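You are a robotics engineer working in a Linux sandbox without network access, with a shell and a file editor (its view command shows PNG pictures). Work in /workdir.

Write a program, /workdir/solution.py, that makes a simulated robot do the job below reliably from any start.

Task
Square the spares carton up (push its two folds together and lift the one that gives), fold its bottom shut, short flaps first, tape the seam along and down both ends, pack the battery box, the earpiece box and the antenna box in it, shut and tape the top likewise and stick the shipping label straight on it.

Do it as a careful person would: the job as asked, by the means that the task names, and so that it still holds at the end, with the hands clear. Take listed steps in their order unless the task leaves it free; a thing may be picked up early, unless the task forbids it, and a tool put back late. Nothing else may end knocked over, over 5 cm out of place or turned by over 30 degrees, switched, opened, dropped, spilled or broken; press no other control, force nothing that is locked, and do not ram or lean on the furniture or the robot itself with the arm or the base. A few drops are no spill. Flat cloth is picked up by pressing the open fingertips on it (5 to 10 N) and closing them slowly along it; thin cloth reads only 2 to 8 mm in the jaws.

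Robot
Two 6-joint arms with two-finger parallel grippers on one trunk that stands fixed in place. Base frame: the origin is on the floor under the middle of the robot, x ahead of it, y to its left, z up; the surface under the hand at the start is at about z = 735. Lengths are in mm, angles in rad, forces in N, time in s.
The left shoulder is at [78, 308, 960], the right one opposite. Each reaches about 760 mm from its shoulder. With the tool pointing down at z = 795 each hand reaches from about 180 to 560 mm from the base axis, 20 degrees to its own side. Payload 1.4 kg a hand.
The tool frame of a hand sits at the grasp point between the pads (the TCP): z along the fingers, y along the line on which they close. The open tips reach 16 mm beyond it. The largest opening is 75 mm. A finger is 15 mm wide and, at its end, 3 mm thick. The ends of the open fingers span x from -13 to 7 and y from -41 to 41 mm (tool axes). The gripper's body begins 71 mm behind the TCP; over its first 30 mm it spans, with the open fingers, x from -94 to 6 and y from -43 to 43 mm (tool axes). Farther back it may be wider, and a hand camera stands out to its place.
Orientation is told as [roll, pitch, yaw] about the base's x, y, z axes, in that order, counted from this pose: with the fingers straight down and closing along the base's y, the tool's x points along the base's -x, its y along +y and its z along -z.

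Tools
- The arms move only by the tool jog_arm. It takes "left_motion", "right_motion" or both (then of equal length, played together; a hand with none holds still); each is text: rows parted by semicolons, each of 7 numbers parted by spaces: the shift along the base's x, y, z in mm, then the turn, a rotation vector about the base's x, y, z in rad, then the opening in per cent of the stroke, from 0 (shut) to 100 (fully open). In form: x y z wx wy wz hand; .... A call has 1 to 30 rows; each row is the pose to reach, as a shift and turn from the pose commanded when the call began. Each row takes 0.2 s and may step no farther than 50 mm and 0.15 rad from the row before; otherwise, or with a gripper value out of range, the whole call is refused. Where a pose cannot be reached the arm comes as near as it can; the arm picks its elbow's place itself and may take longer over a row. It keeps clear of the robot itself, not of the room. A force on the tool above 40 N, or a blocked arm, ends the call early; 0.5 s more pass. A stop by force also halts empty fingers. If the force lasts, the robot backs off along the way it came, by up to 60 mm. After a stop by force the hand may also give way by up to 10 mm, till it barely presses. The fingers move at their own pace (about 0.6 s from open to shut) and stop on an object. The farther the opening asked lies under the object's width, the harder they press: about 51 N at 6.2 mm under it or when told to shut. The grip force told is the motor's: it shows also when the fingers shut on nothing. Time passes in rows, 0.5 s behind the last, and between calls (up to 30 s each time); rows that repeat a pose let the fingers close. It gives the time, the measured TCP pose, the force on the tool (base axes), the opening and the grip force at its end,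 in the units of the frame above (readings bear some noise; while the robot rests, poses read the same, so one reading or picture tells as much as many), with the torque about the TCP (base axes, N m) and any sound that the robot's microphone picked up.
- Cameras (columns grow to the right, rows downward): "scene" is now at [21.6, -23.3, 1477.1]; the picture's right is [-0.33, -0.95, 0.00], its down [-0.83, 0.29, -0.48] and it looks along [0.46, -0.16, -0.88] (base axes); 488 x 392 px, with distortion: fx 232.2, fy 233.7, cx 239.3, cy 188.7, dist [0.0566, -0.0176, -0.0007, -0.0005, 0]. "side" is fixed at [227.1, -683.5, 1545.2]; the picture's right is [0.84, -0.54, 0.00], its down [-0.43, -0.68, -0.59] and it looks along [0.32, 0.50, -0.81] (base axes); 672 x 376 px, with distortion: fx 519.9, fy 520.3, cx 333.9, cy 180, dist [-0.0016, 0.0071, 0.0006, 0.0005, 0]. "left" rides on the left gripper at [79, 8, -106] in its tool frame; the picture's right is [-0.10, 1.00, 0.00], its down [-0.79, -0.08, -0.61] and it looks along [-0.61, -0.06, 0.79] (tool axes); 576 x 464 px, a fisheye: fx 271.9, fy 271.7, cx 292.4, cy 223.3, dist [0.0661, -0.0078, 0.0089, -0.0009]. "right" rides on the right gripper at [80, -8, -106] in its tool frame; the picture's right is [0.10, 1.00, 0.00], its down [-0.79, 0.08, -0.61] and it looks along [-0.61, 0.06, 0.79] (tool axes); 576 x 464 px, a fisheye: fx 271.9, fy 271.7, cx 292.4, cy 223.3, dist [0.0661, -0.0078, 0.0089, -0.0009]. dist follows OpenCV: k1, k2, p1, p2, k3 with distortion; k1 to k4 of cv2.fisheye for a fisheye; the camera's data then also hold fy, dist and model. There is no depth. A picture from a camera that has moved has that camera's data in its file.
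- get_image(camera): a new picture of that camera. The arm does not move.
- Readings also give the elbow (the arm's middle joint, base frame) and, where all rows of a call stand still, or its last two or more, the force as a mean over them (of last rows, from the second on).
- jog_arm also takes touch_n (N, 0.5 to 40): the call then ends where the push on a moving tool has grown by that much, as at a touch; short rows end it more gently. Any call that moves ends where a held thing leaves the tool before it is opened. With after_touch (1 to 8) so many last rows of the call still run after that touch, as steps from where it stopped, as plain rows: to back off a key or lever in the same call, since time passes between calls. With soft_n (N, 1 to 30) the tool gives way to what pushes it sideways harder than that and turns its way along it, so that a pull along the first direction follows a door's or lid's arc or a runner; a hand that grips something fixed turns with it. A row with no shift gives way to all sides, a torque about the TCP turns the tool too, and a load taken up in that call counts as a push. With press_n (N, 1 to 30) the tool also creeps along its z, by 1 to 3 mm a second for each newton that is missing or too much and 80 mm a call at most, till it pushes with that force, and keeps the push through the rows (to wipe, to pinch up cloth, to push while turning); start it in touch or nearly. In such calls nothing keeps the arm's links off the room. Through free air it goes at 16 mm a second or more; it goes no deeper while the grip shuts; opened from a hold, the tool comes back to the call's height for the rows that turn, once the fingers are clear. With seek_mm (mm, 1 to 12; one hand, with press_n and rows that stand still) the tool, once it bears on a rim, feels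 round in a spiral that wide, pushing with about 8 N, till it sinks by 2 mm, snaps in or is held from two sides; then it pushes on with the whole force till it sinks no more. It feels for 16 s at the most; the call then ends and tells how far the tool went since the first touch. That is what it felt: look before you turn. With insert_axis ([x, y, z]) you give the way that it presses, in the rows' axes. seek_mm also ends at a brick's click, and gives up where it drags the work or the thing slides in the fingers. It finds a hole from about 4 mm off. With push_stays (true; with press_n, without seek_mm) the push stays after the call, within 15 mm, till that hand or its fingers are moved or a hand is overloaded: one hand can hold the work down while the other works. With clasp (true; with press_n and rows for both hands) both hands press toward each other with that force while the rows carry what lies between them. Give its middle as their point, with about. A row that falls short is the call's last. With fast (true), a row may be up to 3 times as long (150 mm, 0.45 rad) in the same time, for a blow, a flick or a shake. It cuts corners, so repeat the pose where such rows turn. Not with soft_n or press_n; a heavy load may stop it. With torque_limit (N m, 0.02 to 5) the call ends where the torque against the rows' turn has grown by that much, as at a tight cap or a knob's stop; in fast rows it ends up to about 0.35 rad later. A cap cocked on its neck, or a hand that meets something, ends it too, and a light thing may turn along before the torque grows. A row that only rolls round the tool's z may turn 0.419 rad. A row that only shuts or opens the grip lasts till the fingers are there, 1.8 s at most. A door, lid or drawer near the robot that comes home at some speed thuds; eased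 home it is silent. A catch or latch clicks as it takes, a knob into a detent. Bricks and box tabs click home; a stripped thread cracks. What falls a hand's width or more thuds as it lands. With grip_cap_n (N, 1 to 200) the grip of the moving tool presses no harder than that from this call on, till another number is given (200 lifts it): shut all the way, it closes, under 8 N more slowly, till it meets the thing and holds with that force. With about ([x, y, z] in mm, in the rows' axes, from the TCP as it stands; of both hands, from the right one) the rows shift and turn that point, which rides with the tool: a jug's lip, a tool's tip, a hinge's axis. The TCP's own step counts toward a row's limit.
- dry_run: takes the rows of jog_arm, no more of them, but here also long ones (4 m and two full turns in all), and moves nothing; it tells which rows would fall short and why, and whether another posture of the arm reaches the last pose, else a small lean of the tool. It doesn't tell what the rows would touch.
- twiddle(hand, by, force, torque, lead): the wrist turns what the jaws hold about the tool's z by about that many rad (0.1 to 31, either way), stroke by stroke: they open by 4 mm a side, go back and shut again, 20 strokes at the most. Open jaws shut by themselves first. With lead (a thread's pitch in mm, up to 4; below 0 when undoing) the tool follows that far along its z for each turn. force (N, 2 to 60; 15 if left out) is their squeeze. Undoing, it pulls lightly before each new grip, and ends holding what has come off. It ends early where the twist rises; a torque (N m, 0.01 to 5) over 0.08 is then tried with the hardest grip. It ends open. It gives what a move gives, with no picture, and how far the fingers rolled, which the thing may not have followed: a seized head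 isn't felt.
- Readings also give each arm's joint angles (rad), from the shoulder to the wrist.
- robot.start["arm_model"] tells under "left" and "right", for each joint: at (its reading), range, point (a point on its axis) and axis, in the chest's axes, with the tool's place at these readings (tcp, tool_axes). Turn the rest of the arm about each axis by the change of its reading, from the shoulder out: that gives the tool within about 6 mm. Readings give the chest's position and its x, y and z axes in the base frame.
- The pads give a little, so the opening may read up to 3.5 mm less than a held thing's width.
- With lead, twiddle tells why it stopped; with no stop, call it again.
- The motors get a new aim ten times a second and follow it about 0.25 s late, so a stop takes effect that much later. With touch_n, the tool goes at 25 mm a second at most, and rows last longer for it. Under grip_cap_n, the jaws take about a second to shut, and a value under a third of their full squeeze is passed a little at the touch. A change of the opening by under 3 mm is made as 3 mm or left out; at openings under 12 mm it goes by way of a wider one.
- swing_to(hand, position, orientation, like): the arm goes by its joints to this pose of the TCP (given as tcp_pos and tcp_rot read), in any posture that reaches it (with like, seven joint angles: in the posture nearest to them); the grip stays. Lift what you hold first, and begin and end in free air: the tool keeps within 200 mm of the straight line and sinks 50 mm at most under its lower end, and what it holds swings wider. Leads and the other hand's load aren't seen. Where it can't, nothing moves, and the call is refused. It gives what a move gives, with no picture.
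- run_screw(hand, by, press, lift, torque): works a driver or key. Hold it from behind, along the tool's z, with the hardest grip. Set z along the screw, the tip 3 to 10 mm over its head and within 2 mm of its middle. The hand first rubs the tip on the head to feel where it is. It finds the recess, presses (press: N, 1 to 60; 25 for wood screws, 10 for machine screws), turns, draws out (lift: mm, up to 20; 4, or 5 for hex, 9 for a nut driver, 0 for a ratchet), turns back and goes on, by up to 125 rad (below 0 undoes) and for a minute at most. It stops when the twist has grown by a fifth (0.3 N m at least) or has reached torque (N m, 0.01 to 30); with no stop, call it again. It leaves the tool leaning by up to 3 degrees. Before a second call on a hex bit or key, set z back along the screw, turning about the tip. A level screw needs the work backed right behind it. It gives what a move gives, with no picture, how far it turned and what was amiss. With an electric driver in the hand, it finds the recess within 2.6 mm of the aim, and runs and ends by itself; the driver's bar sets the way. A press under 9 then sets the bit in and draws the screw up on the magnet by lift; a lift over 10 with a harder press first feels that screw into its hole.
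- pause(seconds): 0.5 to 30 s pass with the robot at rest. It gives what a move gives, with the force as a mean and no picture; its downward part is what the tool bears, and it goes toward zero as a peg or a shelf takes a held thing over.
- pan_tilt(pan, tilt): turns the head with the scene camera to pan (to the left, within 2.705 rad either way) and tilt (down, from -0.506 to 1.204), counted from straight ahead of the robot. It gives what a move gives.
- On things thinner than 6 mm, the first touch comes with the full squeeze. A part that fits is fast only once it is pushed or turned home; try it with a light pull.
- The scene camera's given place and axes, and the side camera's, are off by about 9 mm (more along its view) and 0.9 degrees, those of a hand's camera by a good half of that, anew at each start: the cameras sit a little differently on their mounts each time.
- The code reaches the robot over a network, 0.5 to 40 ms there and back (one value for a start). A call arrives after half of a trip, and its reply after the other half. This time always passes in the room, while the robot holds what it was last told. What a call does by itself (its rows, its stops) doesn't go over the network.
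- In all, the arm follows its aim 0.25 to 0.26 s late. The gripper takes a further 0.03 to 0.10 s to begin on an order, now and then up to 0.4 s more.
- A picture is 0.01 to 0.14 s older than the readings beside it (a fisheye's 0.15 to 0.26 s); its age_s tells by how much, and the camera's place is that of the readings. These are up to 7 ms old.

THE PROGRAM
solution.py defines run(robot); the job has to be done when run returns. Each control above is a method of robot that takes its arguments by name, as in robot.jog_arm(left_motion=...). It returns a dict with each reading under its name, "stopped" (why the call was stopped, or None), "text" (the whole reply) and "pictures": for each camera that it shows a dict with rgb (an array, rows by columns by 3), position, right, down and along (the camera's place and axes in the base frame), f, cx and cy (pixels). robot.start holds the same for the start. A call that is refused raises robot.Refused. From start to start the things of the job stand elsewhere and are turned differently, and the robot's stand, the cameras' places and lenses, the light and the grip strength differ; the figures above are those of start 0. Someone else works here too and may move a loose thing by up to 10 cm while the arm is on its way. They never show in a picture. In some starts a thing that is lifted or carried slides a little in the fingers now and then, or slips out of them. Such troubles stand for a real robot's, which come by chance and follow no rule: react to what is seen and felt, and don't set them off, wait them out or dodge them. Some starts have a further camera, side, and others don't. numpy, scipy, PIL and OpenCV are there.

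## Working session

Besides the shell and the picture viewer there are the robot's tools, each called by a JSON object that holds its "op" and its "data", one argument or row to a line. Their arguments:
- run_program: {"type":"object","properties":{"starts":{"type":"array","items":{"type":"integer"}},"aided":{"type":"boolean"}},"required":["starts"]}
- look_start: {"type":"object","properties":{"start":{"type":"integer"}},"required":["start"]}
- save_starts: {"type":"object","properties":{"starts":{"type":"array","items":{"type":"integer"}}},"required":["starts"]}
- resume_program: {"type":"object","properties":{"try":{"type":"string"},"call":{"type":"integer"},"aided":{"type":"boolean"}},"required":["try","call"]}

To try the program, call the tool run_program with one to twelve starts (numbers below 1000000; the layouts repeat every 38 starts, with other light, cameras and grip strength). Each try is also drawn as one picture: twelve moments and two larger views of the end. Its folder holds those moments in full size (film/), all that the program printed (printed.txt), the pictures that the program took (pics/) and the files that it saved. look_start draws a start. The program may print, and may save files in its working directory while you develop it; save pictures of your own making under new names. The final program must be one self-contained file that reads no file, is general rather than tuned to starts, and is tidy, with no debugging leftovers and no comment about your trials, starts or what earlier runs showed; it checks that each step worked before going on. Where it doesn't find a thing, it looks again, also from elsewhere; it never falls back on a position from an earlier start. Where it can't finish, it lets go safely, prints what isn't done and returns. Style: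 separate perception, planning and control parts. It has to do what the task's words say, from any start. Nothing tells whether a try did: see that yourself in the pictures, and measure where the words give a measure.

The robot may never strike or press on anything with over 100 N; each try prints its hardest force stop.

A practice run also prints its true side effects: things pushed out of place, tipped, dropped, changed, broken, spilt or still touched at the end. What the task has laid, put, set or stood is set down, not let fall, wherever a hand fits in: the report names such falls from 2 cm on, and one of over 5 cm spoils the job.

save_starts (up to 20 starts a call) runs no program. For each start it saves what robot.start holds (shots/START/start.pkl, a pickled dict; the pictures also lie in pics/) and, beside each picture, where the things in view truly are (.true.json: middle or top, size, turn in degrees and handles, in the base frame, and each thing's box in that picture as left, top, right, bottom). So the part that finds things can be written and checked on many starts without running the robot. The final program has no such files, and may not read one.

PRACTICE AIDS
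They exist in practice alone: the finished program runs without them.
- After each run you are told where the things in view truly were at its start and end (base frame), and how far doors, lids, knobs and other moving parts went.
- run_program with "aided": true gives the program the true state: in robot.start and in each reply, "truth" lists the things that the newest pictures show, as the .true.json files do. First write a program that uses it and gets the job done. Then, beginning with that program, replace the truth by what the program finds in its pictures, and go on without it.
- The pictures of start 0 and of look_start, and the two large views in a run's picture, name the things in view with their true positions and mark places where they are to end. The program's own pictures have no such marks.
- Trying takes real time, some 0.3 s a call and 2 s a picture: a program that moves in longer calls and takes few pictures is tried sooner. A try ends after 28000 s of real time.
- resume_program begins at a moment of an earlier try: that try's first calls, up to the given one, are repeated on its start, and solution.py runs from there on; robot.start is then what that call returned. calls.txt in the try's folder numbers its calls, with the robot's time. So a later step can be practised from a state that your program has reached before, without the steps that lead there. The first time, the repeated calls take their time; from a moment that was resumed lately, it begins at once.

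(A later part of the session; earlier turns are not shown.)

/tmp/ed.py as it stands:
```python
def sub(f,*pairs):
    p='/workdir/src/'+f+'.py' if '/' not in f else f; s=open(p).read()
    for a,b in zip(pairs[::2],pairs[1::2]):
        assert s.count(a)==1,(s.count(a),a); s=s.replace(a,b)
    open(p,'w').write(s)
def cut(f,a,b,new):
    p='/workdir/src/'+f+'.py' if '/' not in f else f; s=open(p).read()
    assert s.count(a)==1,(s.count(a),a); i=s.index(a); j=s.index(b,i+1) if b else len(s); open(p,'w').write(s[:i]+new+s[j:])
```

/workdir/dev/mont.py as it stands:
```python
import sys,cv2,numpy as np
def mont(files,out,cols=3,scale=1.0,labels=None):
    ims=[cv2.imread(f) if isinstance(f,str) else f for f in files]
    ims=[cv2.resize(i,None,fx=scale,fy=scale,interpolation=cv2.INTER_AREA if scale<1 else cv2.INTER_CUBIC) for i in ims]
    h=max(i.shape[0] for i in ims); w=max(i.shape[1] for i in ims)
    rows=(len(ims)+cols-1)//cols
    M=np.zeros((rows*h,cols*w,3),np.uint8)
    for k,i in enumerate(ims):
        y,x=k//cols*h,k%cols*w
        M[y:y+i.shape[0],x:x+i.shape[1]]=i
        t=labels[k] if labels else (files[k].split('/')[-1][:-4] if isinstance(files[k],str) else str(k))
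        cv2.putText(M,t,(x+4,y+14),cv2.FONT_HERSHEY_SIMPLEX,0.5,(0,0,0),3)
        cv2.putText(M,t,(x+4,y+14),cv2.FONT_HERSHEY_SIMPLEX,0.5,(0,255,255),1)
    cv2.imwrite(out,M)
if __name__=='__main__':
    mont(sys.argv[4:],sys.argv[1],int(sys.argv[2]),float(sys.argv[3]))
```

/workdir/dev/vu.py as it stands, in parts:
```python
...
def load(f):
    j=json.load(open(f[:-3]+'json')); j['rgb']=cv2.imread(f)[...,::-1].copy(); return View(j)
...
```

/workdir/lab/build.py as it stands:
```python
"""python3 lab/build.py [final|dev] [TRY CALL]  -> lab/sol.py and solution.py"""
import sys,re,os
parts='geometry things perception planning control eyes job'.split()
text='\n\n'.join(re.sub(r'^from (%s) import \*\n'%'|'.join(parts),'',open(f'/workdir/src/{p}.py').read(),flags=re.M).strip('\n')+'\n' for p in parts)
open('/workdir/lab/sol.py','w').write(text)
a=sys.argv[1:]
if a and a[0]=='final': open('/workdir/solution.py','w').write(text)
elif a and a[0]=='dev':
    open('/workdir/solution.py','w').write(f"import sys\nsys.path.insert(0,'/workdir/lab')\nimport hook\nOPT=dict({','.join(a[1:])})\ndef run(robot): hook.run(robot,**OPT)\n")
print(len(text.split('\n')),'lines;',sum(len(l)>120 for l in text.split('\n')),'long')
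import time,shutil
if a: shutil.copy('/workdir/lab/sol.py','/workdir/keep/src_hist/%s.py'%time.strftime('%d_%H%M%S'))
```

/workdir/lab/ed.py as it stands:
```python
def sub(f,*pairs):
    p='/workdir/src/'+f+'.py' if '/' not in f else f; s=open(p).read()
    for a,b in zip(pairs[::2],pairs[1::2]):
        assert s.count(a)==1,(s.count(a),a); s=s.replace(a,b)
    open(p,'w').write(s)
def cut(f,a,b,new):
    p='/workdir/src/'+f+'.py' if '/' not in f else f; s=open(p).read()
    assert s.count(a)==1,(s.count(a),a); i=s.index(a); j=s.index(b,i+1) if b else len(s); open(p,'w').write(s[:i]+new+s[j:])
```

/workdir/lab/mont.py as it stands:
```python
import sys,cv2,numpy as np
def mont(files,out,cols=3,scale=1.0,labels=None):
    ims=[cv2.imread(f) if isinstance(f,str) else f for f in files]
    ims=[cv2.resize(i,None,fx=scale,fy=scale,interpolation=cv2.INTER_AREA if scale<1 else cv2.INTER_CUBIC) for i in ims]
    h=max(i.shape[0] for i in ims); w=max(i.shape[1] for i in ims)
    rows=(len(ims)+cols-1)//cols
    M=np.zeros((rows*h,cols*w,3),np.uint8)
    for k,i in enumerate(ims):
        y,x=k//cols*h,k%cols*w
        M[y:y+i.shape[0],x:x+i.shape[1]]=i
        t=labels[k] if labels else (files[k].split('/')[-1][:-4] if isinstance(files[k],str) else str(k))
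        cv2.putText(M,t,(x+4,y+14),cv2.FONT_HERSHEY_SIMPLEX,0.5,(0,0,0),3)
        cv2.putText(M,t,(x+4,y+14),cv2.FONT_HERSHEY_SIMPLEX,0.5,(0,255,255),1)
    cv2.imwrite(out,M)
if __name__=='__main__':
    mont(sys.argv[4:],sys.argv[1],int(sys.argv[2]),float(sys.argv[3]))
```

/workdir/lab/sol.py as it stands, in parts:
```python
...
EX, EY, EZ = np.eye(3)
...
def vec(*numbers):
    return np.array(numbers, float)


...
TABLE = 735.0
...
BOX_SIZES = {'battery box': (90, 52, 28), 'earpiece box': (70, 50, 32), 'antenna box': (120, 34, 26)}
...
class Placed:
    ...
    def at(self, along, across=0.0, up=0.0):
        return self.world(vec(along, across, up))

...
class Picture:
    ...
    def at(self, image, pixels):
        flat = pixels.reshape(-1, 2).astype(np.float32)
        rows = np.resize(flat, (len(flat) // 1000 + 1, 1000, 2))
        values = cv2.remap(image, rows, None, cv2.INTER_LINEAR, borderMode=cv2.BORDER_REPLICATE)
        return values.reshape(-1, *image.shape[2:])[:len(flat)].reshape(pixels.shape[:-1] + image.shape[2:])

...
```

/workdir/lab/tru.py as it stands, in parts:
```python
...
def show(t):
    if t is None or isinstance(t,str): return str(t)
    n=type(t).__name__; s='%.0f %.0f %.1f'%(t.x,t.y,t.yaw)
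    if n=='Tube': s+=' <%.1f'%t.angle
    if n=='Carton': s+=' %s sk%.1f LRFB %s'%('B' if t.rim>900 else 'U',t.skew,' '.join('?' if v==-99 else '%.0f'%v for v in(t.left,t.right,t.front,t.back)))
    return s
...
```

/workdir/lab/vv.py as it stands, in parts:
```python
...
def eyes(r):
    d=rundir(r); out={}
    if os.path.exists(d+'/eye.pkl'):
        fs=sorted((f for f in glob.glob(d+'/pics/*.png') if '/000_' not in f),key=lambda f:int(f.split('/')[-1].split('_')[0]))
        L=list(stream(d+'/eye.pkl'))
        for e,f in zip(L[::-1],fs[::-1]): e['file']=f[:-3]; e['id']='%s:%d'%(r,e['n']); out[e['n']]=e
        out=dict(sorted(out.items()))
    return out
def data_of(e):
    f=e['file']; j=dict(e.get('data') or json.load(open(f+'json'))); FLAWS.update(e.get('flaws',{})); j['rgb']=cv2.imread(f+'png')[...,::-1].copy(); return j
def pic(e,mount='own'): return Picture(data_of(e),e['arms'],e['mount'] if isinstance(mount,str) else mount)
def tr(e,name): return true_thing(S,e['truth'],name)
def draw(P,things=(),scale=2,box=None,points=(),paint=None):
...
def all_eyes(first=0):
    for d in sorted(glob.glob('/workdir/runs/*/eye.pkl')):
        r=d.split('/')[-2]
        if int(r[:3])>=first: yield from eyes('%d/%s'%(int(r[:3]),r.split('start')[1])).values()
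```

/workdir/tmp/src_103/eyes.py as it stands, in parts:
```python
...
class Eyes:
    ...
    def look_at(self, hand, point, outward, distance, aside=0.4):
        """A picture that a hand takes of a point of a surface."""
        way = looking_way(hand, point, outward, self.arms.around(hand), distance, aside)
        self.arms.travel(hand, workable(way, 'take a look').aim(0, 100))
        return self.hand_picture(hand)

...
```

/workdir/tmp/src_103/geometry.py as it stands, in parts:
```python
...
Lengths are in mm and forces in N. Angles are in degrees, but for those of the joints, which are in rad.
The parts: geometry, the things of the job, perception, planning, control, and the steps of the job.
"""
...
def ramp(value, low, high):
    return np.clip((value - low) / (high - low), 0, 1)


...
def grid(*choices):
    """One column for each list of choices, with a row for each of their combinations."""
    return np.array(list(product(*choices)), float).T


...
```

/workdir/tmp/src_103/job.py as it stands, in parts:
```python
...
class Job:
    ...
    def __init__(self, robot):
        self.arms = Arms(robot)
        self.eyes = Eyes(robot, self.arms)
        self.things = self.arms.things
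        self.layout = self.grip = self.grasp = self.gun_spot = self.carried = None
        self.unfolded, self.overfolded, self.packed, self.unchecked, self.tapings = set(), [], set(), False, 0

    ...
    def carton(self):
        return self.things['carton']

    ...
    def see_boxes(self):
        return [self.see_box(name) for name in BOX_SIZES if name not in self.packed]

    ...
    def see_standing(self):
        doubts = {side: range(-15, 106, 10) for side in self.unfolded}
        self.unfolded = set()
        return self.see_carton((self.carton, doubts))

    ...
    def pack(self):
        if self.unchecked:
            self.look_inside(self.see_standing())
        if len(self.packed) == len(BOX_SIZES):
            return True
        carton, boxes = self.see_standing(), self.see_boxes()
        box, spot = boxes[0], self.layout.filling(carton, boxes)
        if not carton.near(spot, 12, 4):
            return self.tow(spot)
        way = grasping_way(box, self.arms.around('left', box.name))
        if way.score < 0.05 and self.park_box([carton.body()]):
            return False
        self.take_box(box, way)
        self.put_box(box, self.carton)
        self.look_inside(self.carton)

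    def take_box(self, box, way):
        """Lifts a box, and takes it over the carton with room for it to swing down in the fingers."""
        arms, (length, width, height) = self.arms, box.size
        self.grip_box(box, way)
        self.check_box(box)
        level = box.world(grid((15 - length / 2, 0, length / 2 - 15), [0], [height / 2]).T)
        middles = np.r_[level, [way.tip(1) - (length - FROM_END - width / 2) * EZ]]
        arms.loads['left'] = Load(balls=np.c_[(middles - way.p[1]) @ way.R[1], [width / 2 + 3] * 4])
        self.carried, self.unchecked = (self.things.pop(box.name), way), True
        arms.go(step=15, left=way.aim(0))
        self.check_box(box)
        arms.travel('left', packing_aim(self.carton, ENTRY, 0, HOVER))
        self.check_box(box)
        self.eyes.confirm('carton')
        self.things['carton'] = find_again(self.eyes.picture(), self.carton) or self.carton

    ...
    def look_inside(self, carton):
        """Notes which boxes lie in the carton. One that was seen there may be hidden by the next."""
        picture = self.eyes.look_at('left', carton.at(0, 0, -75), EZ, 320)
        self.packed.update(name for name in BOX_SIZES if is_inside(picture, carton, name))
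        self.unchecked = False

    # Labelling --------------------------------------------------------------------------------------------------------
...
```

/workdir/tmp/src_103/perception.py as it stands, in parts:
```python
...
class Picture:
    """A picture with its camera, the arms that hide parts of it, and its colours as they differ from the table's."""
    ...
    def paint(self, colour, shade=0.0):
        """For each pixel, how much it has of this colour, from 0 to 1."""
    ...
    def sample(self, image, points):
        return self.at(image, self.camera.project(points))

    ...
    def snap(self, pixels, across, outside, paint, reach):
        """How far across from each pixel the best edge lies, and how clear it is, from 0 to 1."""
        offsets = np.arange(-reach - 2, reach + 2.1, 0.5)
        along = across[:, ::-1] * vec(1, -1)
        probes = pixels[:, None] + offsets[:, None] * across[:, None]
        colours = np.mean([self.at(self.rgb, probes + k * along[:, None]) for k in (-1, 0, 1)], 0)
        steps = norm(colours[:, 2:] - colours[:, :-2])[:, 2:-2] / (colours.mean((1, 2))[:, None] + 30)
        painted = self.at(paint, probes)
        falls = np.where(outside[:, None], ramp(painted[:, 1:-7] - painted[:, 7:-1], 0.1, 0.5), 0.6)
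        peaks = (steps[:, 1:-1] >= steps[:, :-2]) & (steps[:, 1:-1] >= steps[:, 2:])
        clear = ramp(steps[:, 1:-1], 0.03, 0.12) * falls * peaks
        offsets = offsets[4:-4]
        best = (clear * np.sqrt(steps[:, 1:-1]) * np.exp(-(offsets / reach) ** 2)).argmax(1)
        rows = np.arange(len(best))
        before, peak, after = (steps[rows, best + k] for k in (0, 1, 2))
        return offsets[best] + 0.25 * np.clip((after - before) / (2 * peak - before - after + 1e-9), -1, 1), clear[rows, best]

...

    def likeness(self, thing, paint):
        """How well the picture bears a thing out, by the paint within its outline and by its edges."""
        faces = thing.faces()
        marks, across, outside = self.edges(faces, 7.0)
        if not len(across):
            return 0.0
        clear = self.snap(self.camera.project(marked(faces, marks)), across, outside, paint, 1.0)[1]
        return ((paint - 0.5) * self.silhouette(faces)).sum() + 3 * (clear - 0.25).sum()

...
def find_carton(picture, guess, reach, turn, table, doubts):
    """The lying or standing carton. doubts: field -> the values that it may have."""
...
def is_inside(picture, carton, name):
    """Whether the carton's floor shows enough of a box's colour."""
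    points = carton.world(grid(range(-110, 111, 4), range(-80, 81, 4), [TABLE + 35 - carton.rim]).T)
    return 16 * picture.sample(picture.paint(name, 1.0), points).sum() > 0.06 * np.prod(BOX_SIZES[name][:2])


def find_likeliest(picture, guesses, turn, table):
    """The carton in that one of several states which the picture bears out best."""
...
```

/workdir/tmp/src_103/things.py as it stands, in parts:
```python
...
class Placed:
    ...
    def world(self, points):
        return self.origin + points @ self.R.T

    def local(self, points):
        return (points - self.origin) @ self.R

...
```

```bash
cd /workdir && export OMP_NUM_THREADS=1 PYTHONPATH=$PYTHONPATH:lab:tmp && python3 lab/build.py && cat >> lab/vv.py <<'EOF'
_US={}
def upic(e):
    """picture with the camera's usual shade"""
    r=e['id'].split(':')[0]; k=(r,e['cam'])
    if k not in _US:
        L=[x for x in eyes(r).values() if x['cam']==e['cam']][:10]; _US[k]=np.median([pic(x).shade for x in L],0)
    return Picture(data_of(e),e['arms'],e['mount'],_US[k])
EOF
cat > tmp/ins.py <<'EOF'
from vv import *
L=[]
for r in sorted(glob.glob('/workdir/runs/10[23]_*')+glob.glob('/workdir/runs/09[78]_*')):
    r=r.split('/')[-1]; r='%d/%s'%(int(r[:3]),r.split('start')[1])
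    for e in eyes(r).values():
        if e['who'].startswith('look_inside') and e['cam']=='left':
            P=upic(e); c=e['things']['carton']; tc=tr(e,'carton')
            truth={}
            for n in BOX_SIZES:
                t=tr(e,n); truth[n]=None if t is None else bool((np.abs(c.local(t.origin)[:2])<[115,85]).all())
            L.append((e['id'],P,c,truth))
pickle.dump(L,open('/workdir/tmp/ins.pkl','wb'))
print(len(L))
EOF
time python3 tmp/ins.py
cat > tmp/ins2.py <<'EOF'
from vv import *
L=pickle.load(open('/workdir/tmp/ins.pkl','rb'))
out={n:{True:[],False:[]} for n in BOX_SIZES}
for i,P,c,T in L:
    pts=c.world(grid(range(-110, 111, 4), range(-80, 81, 4), [TABLE + 35 - c.rim]).T)
    for n in BOX_SIZES:
        v=16*P.sample(P.paint(n,1.0),pts).sum()/np.prod(BOX_SIZES[n][:2]); out[n][bool(T[n])].append((round(float(v),3),i))
for n in out:
    print(n,'IN min',sorted(out[n][True])[:5],len(out[n][True])); print('   OUT max',sorted(out[n][False])[::-1][:6],len(out[n][False]))
EOF
python3 tmp/ins2.py
```

```text
2912 lines; 17 long
94
battery box IN min [(0.006, '98/27:389'), (0.087, '102/25:373'), (0.091, '102/12:389'), (0.096, '102/14:371'), (0.097, '102/12:408')] 94
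   OUT max [] 0
earpiece box IN min [(0.293, '102/19:368'), (0.31, '102/23:367'), (0.317, '102/14:390'), (0.322, '102/19:349'), (0.333, '103/29:356')] 61
   OUT max [(0.009, '102/17:326'), (0.007, '102/12:366'), (0.005, '103/24:350'), (0.004, '102/22:328'), (0.002, '97/5:349'), (0.001, '103/33:382')] 33
antenna box IN min [(0.453, '103/28:381'), (0.471, '103/36:384'), (0.473, '103/30:372'), (0.473, '97/5:385'), (0.474, '103/13:429')] 29
   OUT max [(0.104, '103/24:350'), (0.059, '103/24:399'), (0.046, '98/27:371'), (0.019, '102/12:366'), (0.017, '102/12:389'), (0.016, '103/13:410')] 65
real	0m12.274s
user	0m8.914s
sys	0m2.906s
```

```bash
cd /workdir && export OMP_NUM_THREADS=1 PYTHONPATH=$PYTHONPATH:lab:tmp && cat > tmp/ins3.py <<'EOF'
from vv import *
L={i:(P,c,T) for i,P,c,T in pickle.load(open('/workdir/tmp/ins.pkl','rb'))}
ims=[];lab=[]
first={}
for i in L: first.setdefault(i.split(':')[0],i)
v=[]
for i in first.values():
    P,c,T=L[i]; pts=c.world(grid(range(-110, 111, 4), range(-80, 81, 4), [TABLE + 35 - c.rim]).T); n='battery box'
    v.append((round(float(16*P.sample(P.paint(n,1.0),pts).sum()/np.prod(BOX_SIZES[n][:2])),3),i))
print(sorted(v))
for i,n in ((sorted(v)[0][1],'battery box'),(sorted(v)[1][1],'battery box'),('103/24:350','antenna box')):
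    P,c,T=L[i]; ims+=[draw(P,[],1,(c.at(0,0,-100),170)),draw(P,[],1,(c.at(0,0,-100),170),paint=P.paint(n,1.0))]; lab+=[i,n]
mont(ims,'/tmp/v.png',4,1,lab)
EOF
python3 tmp/ins3.py
```

```text
[(0.199, '103/13:375'), (0.203, '102/25:329'), (0.204, '102/12:366'), (0.213, '102/22:328'), (0.215, '102/14:348'), (0.225, '103/33:382'), (0.228, '102/23:325'), (0.234, '103/29:321'), (0.237, '102/21:339'), (0.24, '98/11:349'), (0.242, '98/9:340'), (0.256, '98/1:327'), (0.257, '97/0:429'), (0.258, '103/24:350'), (0.262, '102/16:366'), (0.262, '98/27:349'), (0.27, '98/10:334'), (0.271, '103/28:327'), (0.274, '97/5:349'), (0.282, '103/35:317'), (0.282, '98/4:343'), (0.284, '103/32:326'), (0.286, '103/36:330'), (0.291, '102/20:380'), (0.294, '98/8:336'), (0.301, '98/2:437'), (0.313, '97/2:337'), (0.317, '102/17:326'), (0.327, '103/30:318'), (0.376, '103/31:949'), (0.394, '97/7:350'), (0.425, '97/6:306'), (0.47, '102/19:326')]
```

```bash
cd /workdir && export OMP_NUM_THREADS=1 PYTHONPATH=$PYTHONPATH:lab:tmp && python3 - <<'EOF'
from ed import *
sub('job','''set(), [], set(), False, 0''','''set(), [], set(), None, 0''',
'''        carton, boxes = self.see_standing(), self.see_boxes()
        box, spot =''','''        carton, boxes, self.unchecked = self.see_standing(), self.see_boxes(), None
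        box, spot =''',
'''(self.things.pop(box.name), way), True''','''(self.things.pop(box.name), way), box.name''',
'''        """Notes which boxes lie in the carton. One that was seen there may be hidden by the next."""
        picture = self.eyes.look_at('left', carton.at(0, 0, -75), EZ, 320)
        self.packed.update(name for name in BOX_SIZES if is_inside(picture, carton, name))
        self.unchecked = False
''','''        """Notes whether the box that was carried last lies in the carton."""
        if is_inside(self.eyes.look_at('left', carton.at(0, 0, -75), EZ, 320), carton, self.unchecked):
            self.packed, self.unchecked = self.packed | {self.unchecked}, None
''')
sub('perception','> 0.06 * np.prod','> 0.1 * np.prod')
EOF
cat lab/laytest.py; cat > tmp/a.py <<'EOF'
from vv import *
e=eyes('103/26')[158]; P=upic(e); t=tr(e,'carton'); print(show(t),show(e['things']['carton']))
b=(t.at(0,0,60),110)
mont([draw(P,[t],3,b),draw(P,[],3,b,paint=P.paint('brown')),draw(P,[],3,b,paint=P.brown/2.5),draw(P,[],3,b,paint=P.red*4),draw(P,[],3,b,paint=P.yellow*3),draw(P,[],3,b,paint=P.light*.7+.9)],'/tmp/v.png',3,1,['rgb','paint','brown','red','yellow','light'])
EOF
python3 tmp/a.py
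```

```text
import sys,time; sys.path.insert(0,'/workdir/lab')
from lays import *
L=get(); ch=S.choose; got=[]
def choose(c,f):
    b=ch(c,f); v=list(f(b)); got.append('%s%d:%.2f'%(f.__name__[:4],np.argmin(v),min(v)) if min(v)<0.35 else ''); return b
S.choose=choose
for i in [int(a) for a in sys.argv[1:]] or range(38):
  l=L[i]; t=time.time(); got.clear(); Y=S.Layout(l['table'],l['leaflet'].blocks()+l['feeder'].blocks(),l['gun'],l['flat'])
  print(i,'%.0fs'%(time.time()-t),'%d %d'%(l['table'].x,l['table'].y),'2spots' if Y.aside!=Y.ready else '',*filter(None,got),flush=True)
445 -194 -93.0 <94.0 449 -200 -94.7 <92.0
```

View /tmp/v.png

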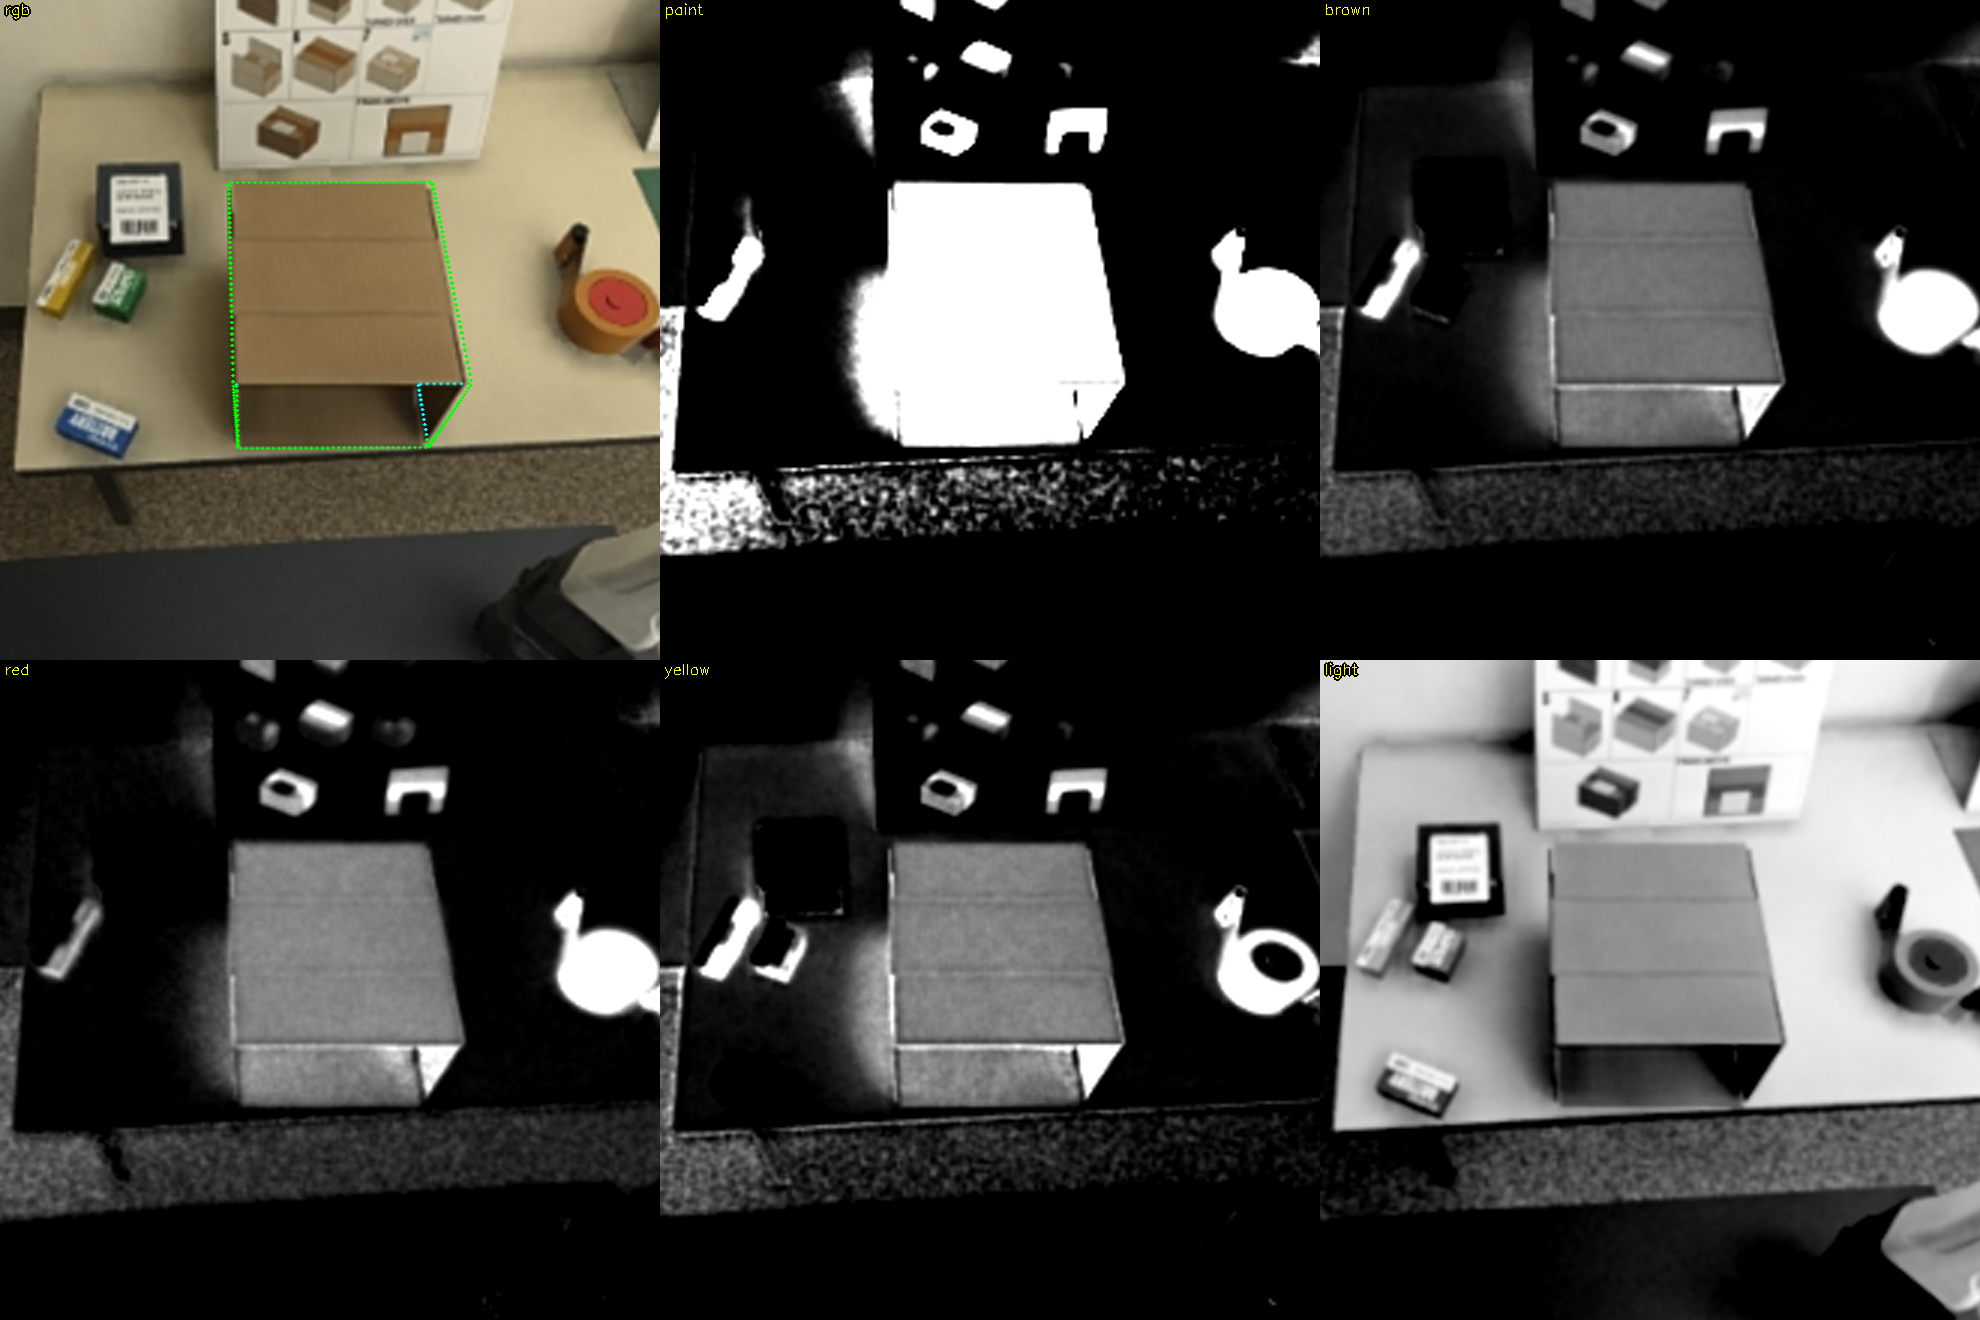

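```bash
cd /workdir && export OMP_NUM_THREADS=1 PYTHONPATH=$PYTHONPATH:lab:tmp && ls lab tmp | head -150 | tr '\n' ' '; ls runs | awk -F_ '{print $1}' | uniq -c | tail -14 | tr '\n' ' '; cat > tmp/ly.py <<'EOF'
from vv import *
import collections
L=[];C=collections.Counter()
for e in all_eyes(90):
    C[e['who']]+=1
    if e['who'].startswith('see_carton<see_lying') and e['things']['carton'].angle>10:
        t=tr(e,'carton')
        if isinstance(t,Tube): L.append((e['id'],upic(e),e['things'],t))
print(C.most_common(40)); print(len(L),[round(t.angle) for *_,t in L])
pickle.dump(L,open('tmp/ly.pkl','wb'))
EOF
time python3 tmp/ly.py
```

```text
lab: __pycache__ armgap.py boxset.py build.py bx.py climbs.py crop.py drags.py ed.py extras.py fake.py flaps.py flaps2.py flex.py gaps.py gr.py hook.py lag.py lay.py laycache.py lays.py laytest.py lg.sh mont.py mv.py parksim.py pk.py raises.py sol.py sum.sh tapes.py tips.py top.py touch.py tp.sh tru.py vv.py why.py  tmp: a.py b.py cal1.py cal2.py cal3.py cal4.py cal5.py cal_84_0.pkl cal_84_18.pkl e.py ins.pkl ins.py ins2.py ins3.py l0.txt l1.txt l2.txt lay.out lay.pkl park.txt r1.py r2.py r3.py r4.py src_097 src_098 src_102 src_103       1 090       1 091       1 092       1 093       8 094       8 095       8 096       8 097      10 098       1 099       1 100       1 101      12 102      12 103 [('see_box<see_boxes', 2024), ('survey', 1650), ('see_carton<see_standing', 881), ('see_carton<see_lying', 498), ('see_seam<settle', 391), ('see_flat<survey', 330), ('see_gun<move_gun', 246), ('see_carton<tape', 235), ('is_taped<tape', 200), ('see_gun<tape', 147), ('grip_box<slide_box', 142), ('take_box<pack', 137), ('grip_box<take_box', 128), ('see_carton<turn_over', 125), ('take_gun<tape', 121), ('hold_seam<tape', 116), ('turn_over', 113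), ('take_gun<move_gun', 106), ('look_inside<pack', 104), ('see_seam<sight', 97), ('sight<run', 97), ('see_seam<run', 94), ('label', 77), ('drag<square_up', 74), ('drag<park_box', 69), ('raise_wall<square_up', 69), ('see_carton<label', 66), ('see_feeder<survey', 66), ('see_gun<survey', 66), ('see_carton<stand_up', 57), ('see_feeder<label', 51), ('drag<drag_carton', 46), ('descend<run', 11), ('put_box<pack', 11), ('drag<move_gun', 10), ('climb<run', 9), ('drag<turn_over', 7), ('fold_short_flap<fold_shut', 6), ('cross<run', 5), ('drag<slide_box', 5)]
125 [94, 94, 2, 2, 94, 94, 2, 94, 94, 94, 94, 92, 92, 94, 94, 94, 94, 94, 94, 94, 94, 94, 94, 81, 94, 94, 94, 94, 2, 2, 94, 94, 94, 94, 94, 94, 94, 94, 94, 94, 94, 94, 2, 90, 90, 94, 94, 94, 94, 94, 94, 94, 94, 94, 94, 94, 94, 94, 94, 94, 94, 94, 94, 92, 92, 94, 94, 94, 94, 94, 94, 94, 94, 89, 89, 94, 94, 94, 94, 94, 94, 94, 94, 94, 2, 75, 94, 94, 94, 94, 94, 94, -1, -1, 94, 94, 94, 94, 94, 94, 94, 94, 94, 94, 94, 94, 94, 94, 94, 94, 94, 94, 94, 94, 94, 94, 94, 65, 32, 32, 32, 94, 94, 94, 94]
real	0m14.870s
user	0m11.900s
sys	0m2.704s
```

```bash
cd /workdir && export OMP_NUM_THREADS=1 PYTHONPATH=$PYTHONPATH:lab:tmp && cat > lab/seerr.py <<'EOF'
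"""outliers of carton sightings: seerr.py FIRST [LAST]"""
import sys,glob,re,numpy as np
a=int(sys.argv[1]); b=int(sys.argv[2]) if len(sys.argv)>2 else 999; E=[]
for f in sorted(glob.glob('/workdir/runs/*/log.txt')):
    r=f.split('/')[-2]
    if not a<=int(r[:3])<=b: continue
    n='';who=''
    for l in open(f):
        if l.startswith('#'): n,who=l.split()[0],l.split()[1]
        m=re.match(r'\s+SEE carton (.*) \| true (.*)',l)
        if m and re.match(r'\d+ -?\d+ -?[\d.]+ [<BU]',m[2]):
            s,t=m[1].split(),m[2].split(); d=np.hypot(float(s[0])-float(t[0]),float(s[1])-float(t[1])); y=(float(s[2])-float(t[2])+90)%180-90
            bad=d>13 or abs(y)>4.5 or s[3][0]!=t[3][0] and 'turn_over' not in who
            if s[3][0]=='<' and t[3][0]=='<' and t[3]!='<-1.0': bad|=abs(float(s[3][1:])-float(t[3][1:]))>5
            E.append(d)
            if bad: print(r,n,who,m[1],'|',m[2])
print(len(E),np.percentile(E,(50,90,99)).round(1))
EOF
python3 lab/seerr.py 95 | cut -c1-170 | tail -50
```

```text
098_start3 #204 see_carton<see_lying 500 -129 -91.7 <89.3 | 499 -143 -91.0 <94.0
102_start12 #195 see_carton<see_standing 440 -160 -61.2 B sk-6.8 LRFB 1 1 -1 1 | 431 -150 -61.0 B sk-6.2 LRFB 0 -0 0 ?
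102_start13 #245 see_carton<see_lying 432 -218 -91.8 <90.5 | 436 -236 -92.0 <94.0
102_start16 #166 see_carton<see_lying 418 -63 -85.8 <70.7 | 420 -80 -86.0 <74.8
103_start13 #187 see_carton<see_lying 429 -217 -88.8 <90.3 | 435 -236 -89.0 <94.0
103_start26 #158 see_carton<see_lying 451 -137 -93.2 <75.2 | 445 -194 -93.0 <94.0
103_start26 #159 see_carton<see_lying 451 -137 -93.2 <75.2 | 445 -194 -93.0 <94.0
103_start26 #160 see_carton<see_lying 451 -137 -93.1 <75.2 | 445 -194 -93.0 <94.0
1789 [ 3.6  6.1 10. ]
```

```bash
cd /workdir && export OMP_NUM_THREADS=1 PYTHONPATH=$PYTHONPATH:lab:tmp && python3 lab/build.py && cat > tmp/ly2.py <<'EOF'
from vv import *
import inspect,textwrap,time
L=pickle.load(open('tmp/ly.pkl','rb'))
floor,wt=float(sys.argv[1]),float(sys.argv[2])
def patch(name,a,b):
    s=textwrap.dedent(inspect.getsource(getattr(Picture,name))); assert a in s; d={}; exec(s.replace(a,b),vars(S),d); setattr(Picture,name,d[name])
patch('snap','ramp(painted[:, 1:-7] - painted[:, 7:-1], 0.1, 0.5)','np.maximum(ramp(painted[:, 1:-7] - painted[:, 7:-1], 0.1, 0.5),%g*painted[:, 1:-7])'%floor)
patch('likeness','+ 3 * (clear','+ %g * (clear'%wt)
seen=set();E=[]
for i,P,T,t in L:
    k=(i.split(':')[0],round(t.angle),round(t.y))
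    if k in seen or t.angle<0: continue
    seen.add(k); tube=T['carton']
    g=[(replace(tube, angle=angle), {'angle': np.maximum(angle + vec(-10, 0, 10), 2)}) for angle in (2, 30, 60, 90)]
    c=find_likeliest(P,g,20,T['table'])
    e=(c.x-t.x,c.y-t.y,c.yaw-t.yaw,c.angle-t.angle) if c else (99,)*4; E.append(e)
    if np.hypot(*e[:2])>9 or abs(e[3])>3: print(i,np.array(e),round(t.angle))
print(floor,wt,len(E),np.sqrt(np.mean(np.square(E),0)),np.median(np.abs(E),0))
EOF
(time python3 tmp/ly2.py 0 3) > tmp/l0.txt 2>&1 & python3 tmp/ly2.py 0.6 12 > tmp/l1.txt 2>&1; wait; cat tmp/l0.txt tmp/l1.txt
```

```text
2911 lines; 17 long
102/13:241 [99 99 99 99] 94
102/16:166 [-1.8 16.7  0.2 -4.1] 75
103/26:158 [  5.8  57.1  -0.2 -18.8] 94
0.0 3.0 65 [12.5 14.8 12.3 12.6] [1.6 3.  0.3 0.9]

real	0m21.851s
user	0m20.275s
sys	0m1.344s
96/18:209 [ 1.  10.4 -0.5 -2.6] 94
102/13:241 [-4.1 10.4  0.3 -1. ] 94
102/16:166 [-1.8 16.5  0.1 -4. ] 75
0.6 12.0 65 [2.2 4.6 0.4 1.2] [1.7 2.6 0.3 0.7]
```

```bash
cd /workdir && export OMP_NUM_THREADS=1 PYTHONPATH=$PYTHONPATH:lab:tmp && sed -i 's/if k in seen or t.angle<0/if t.angle<0/' tmp/ly2.py && cat >> tmp/ly2.py <<'EOF'
EOF
sed -i 's/    if np.hypot(\*e\[:2\])>9 or abs(e\[3\])>3: print(i,np.array(e),round(t.angle))/    if np.hypot(*e[:2])>10 or abs(e[3])>3: print(i,np.array(e),round(t.angle)); IM.append(draw(P,[c],2.5,(t.at(0,0,60),85))); LB.append(i)/; s/^seen=set();E=\[\]/seen=set();E=[];IM=[];LB=[]/' tmp/ly2.py; echo "mont(IM[:8],'/tmp/v%s.png'%sys.argv[2],4,1,LB[:8])" >> tmp/ly2.py
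python3 tmp/ly2.py 0 3 > tmp/l0.txt 2>&1 & python3 tmp/ly2.py 0.6 12 > tmp/l1.txt 2>&1; wait; cat tmp/l0.txt tmp/l1.txt
```

```text
98/3:204 [ 1.1 14.  -0.7 -4.7] 94
102/13:241 [99 99 99 99] 94
102/13:245 [-4.4 18.   0.2 -3.5] 94
102/16:166 [-1.8 16.7  0.2 -4.1] 75
103/13:187 [-5.6 19.2  0.2 -3.7] 94
103/26:158 [  5.8  57.1  -0.2 -18.8] 94
103/26:159 [  5.6  57.1  -0.2 -18.8] 94
103/26:160 [  5.7  57.3  -0.1 -18.8] 94
0.0 3.0 123 [ 9.2 13.6  8.9  9.5] [1.6 3.  0.3 0.8]
96/18:209 [ 1.  10.4 -0.5 -2.6] 94
102/13:241 [-4.1 10.4  0.3 -1. ] 94
102/13:245 [-4.4 18.1  0.2 -3.5] 94
102/16:166 [-1.8 16.5  0.1 -4. ] 75
103/13:187 [-5.6 19.2  0.2 -3.7] 94
103/34:198 [ 1.1  3.5  1.4 -3.3] 32
0.6 12.0 123 [2.3 4.9 0.4 1.2] [1.7 3.  0.3 0.7]
```

View /tmp/v12.png

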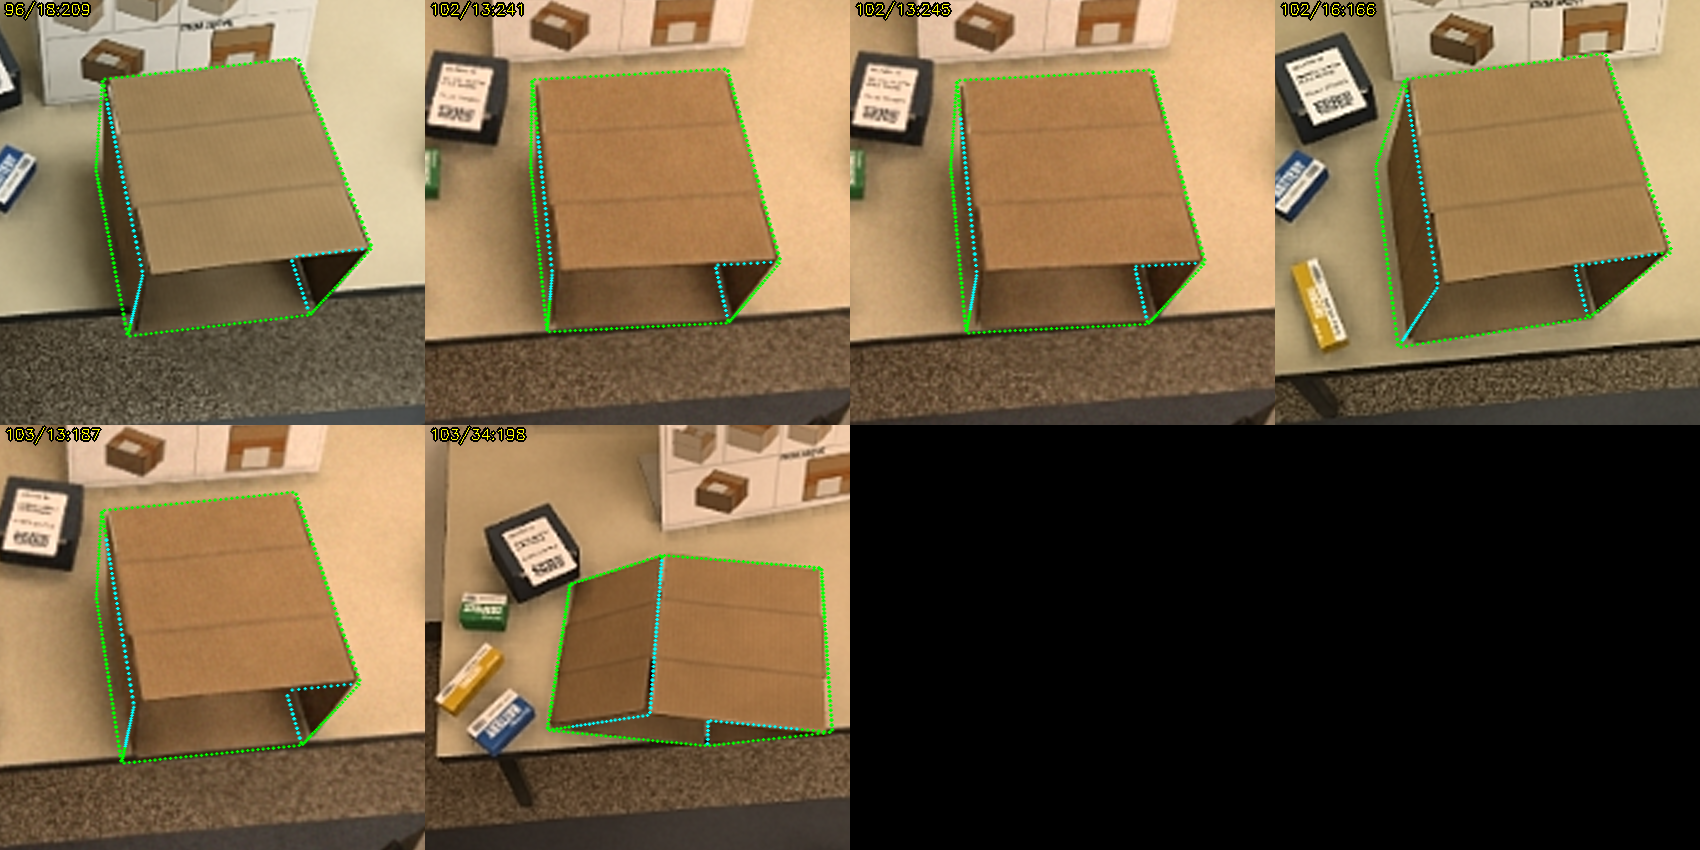

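```bash
cd /workdir && export OMP_NUM_THREADS=1 PYTHONPATH=$PYTHONPATH:lab:tmp && python3 - <<'EOF'
from ed import *
sub('tmp/ly2.py',"g=[(replace(tube, angle=angle), {'angle': np.maximum(angle + vec(-10, 0, 10), 2)}) for angle in (2, 30, 60, 90)]","g=[(replace(tube, angle=angle), {}) for angle in range(2,107,8)]")
EOF
python3 tmp/ly2.py 0.6 25 > tmp/l0.txt 2>&1 & (time python3 tmp/ly2.py 0.6 12) > tmp/l1.txt 2>&1; wait; cat tmp/l0.txt tmp/l1.txt
```

```text
103/32:147 [ 3.8 29.1 -0.3 -9.2] 94
0.6 25.0 123 [2.3 4.4 0.4 1.3] [1.6 2.4 0.3 0.6]
103/32:147 [ 3.8 29.1 -0.3 -9.2] 94
0.6 12.0 123 [2.3 4.4 0.4 1.3] [1.6 2.4 0.3 0.6]

real	1m46.595s
user	1m36.964s
sys	0m8.102s
```

```bash
cd /workdir && export OMP_NUM_THREADS=1 PYTHONPATH=$PYTHONPATH:lab:tmp && python3 - <<'EOF'
import sys; sys.argv=['',0.6,12]
exec(open('tmp/ly2.py').read().split('seen=set()')[0])
i,P,T,t=[x for x in L if x[0]=='103/32:147'][0]; br=P.paint('brown'); ims=[]
for a in range(66,107,8):
    c=find_carton(P,replace(T['carton'],angle=a),120,20,T['table'],{})
    print(a,show(c),c and P.likeness(c,br)); ims.append(draw(P,[c],2.5,(t.at(0,0,60),85)))
print(show(t),P.likeness(t,br))
mont(ims+[draw(P,[t],2.5,(t.at(0,0,60),85)),draw(P,[],2.5,(t.at(0,0,60),85),paint=br)],'/tmp/v.png',4,1)
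EOF
```

```text
66 451 -83 -91.4 <84.3 5192.764
74 451 -85 -91.3 <84.7 5219.4595
82 451 -85 -91.3 <84.8 5246.509
90 451 -113 -91.5 <94.2 5235.164
98 451 -113 -91.5 <94.2 5244.868
106 451 -120 -91.5 <96.5 5045.4624
447 -114 -91.0 <94.0 4778.2476
```

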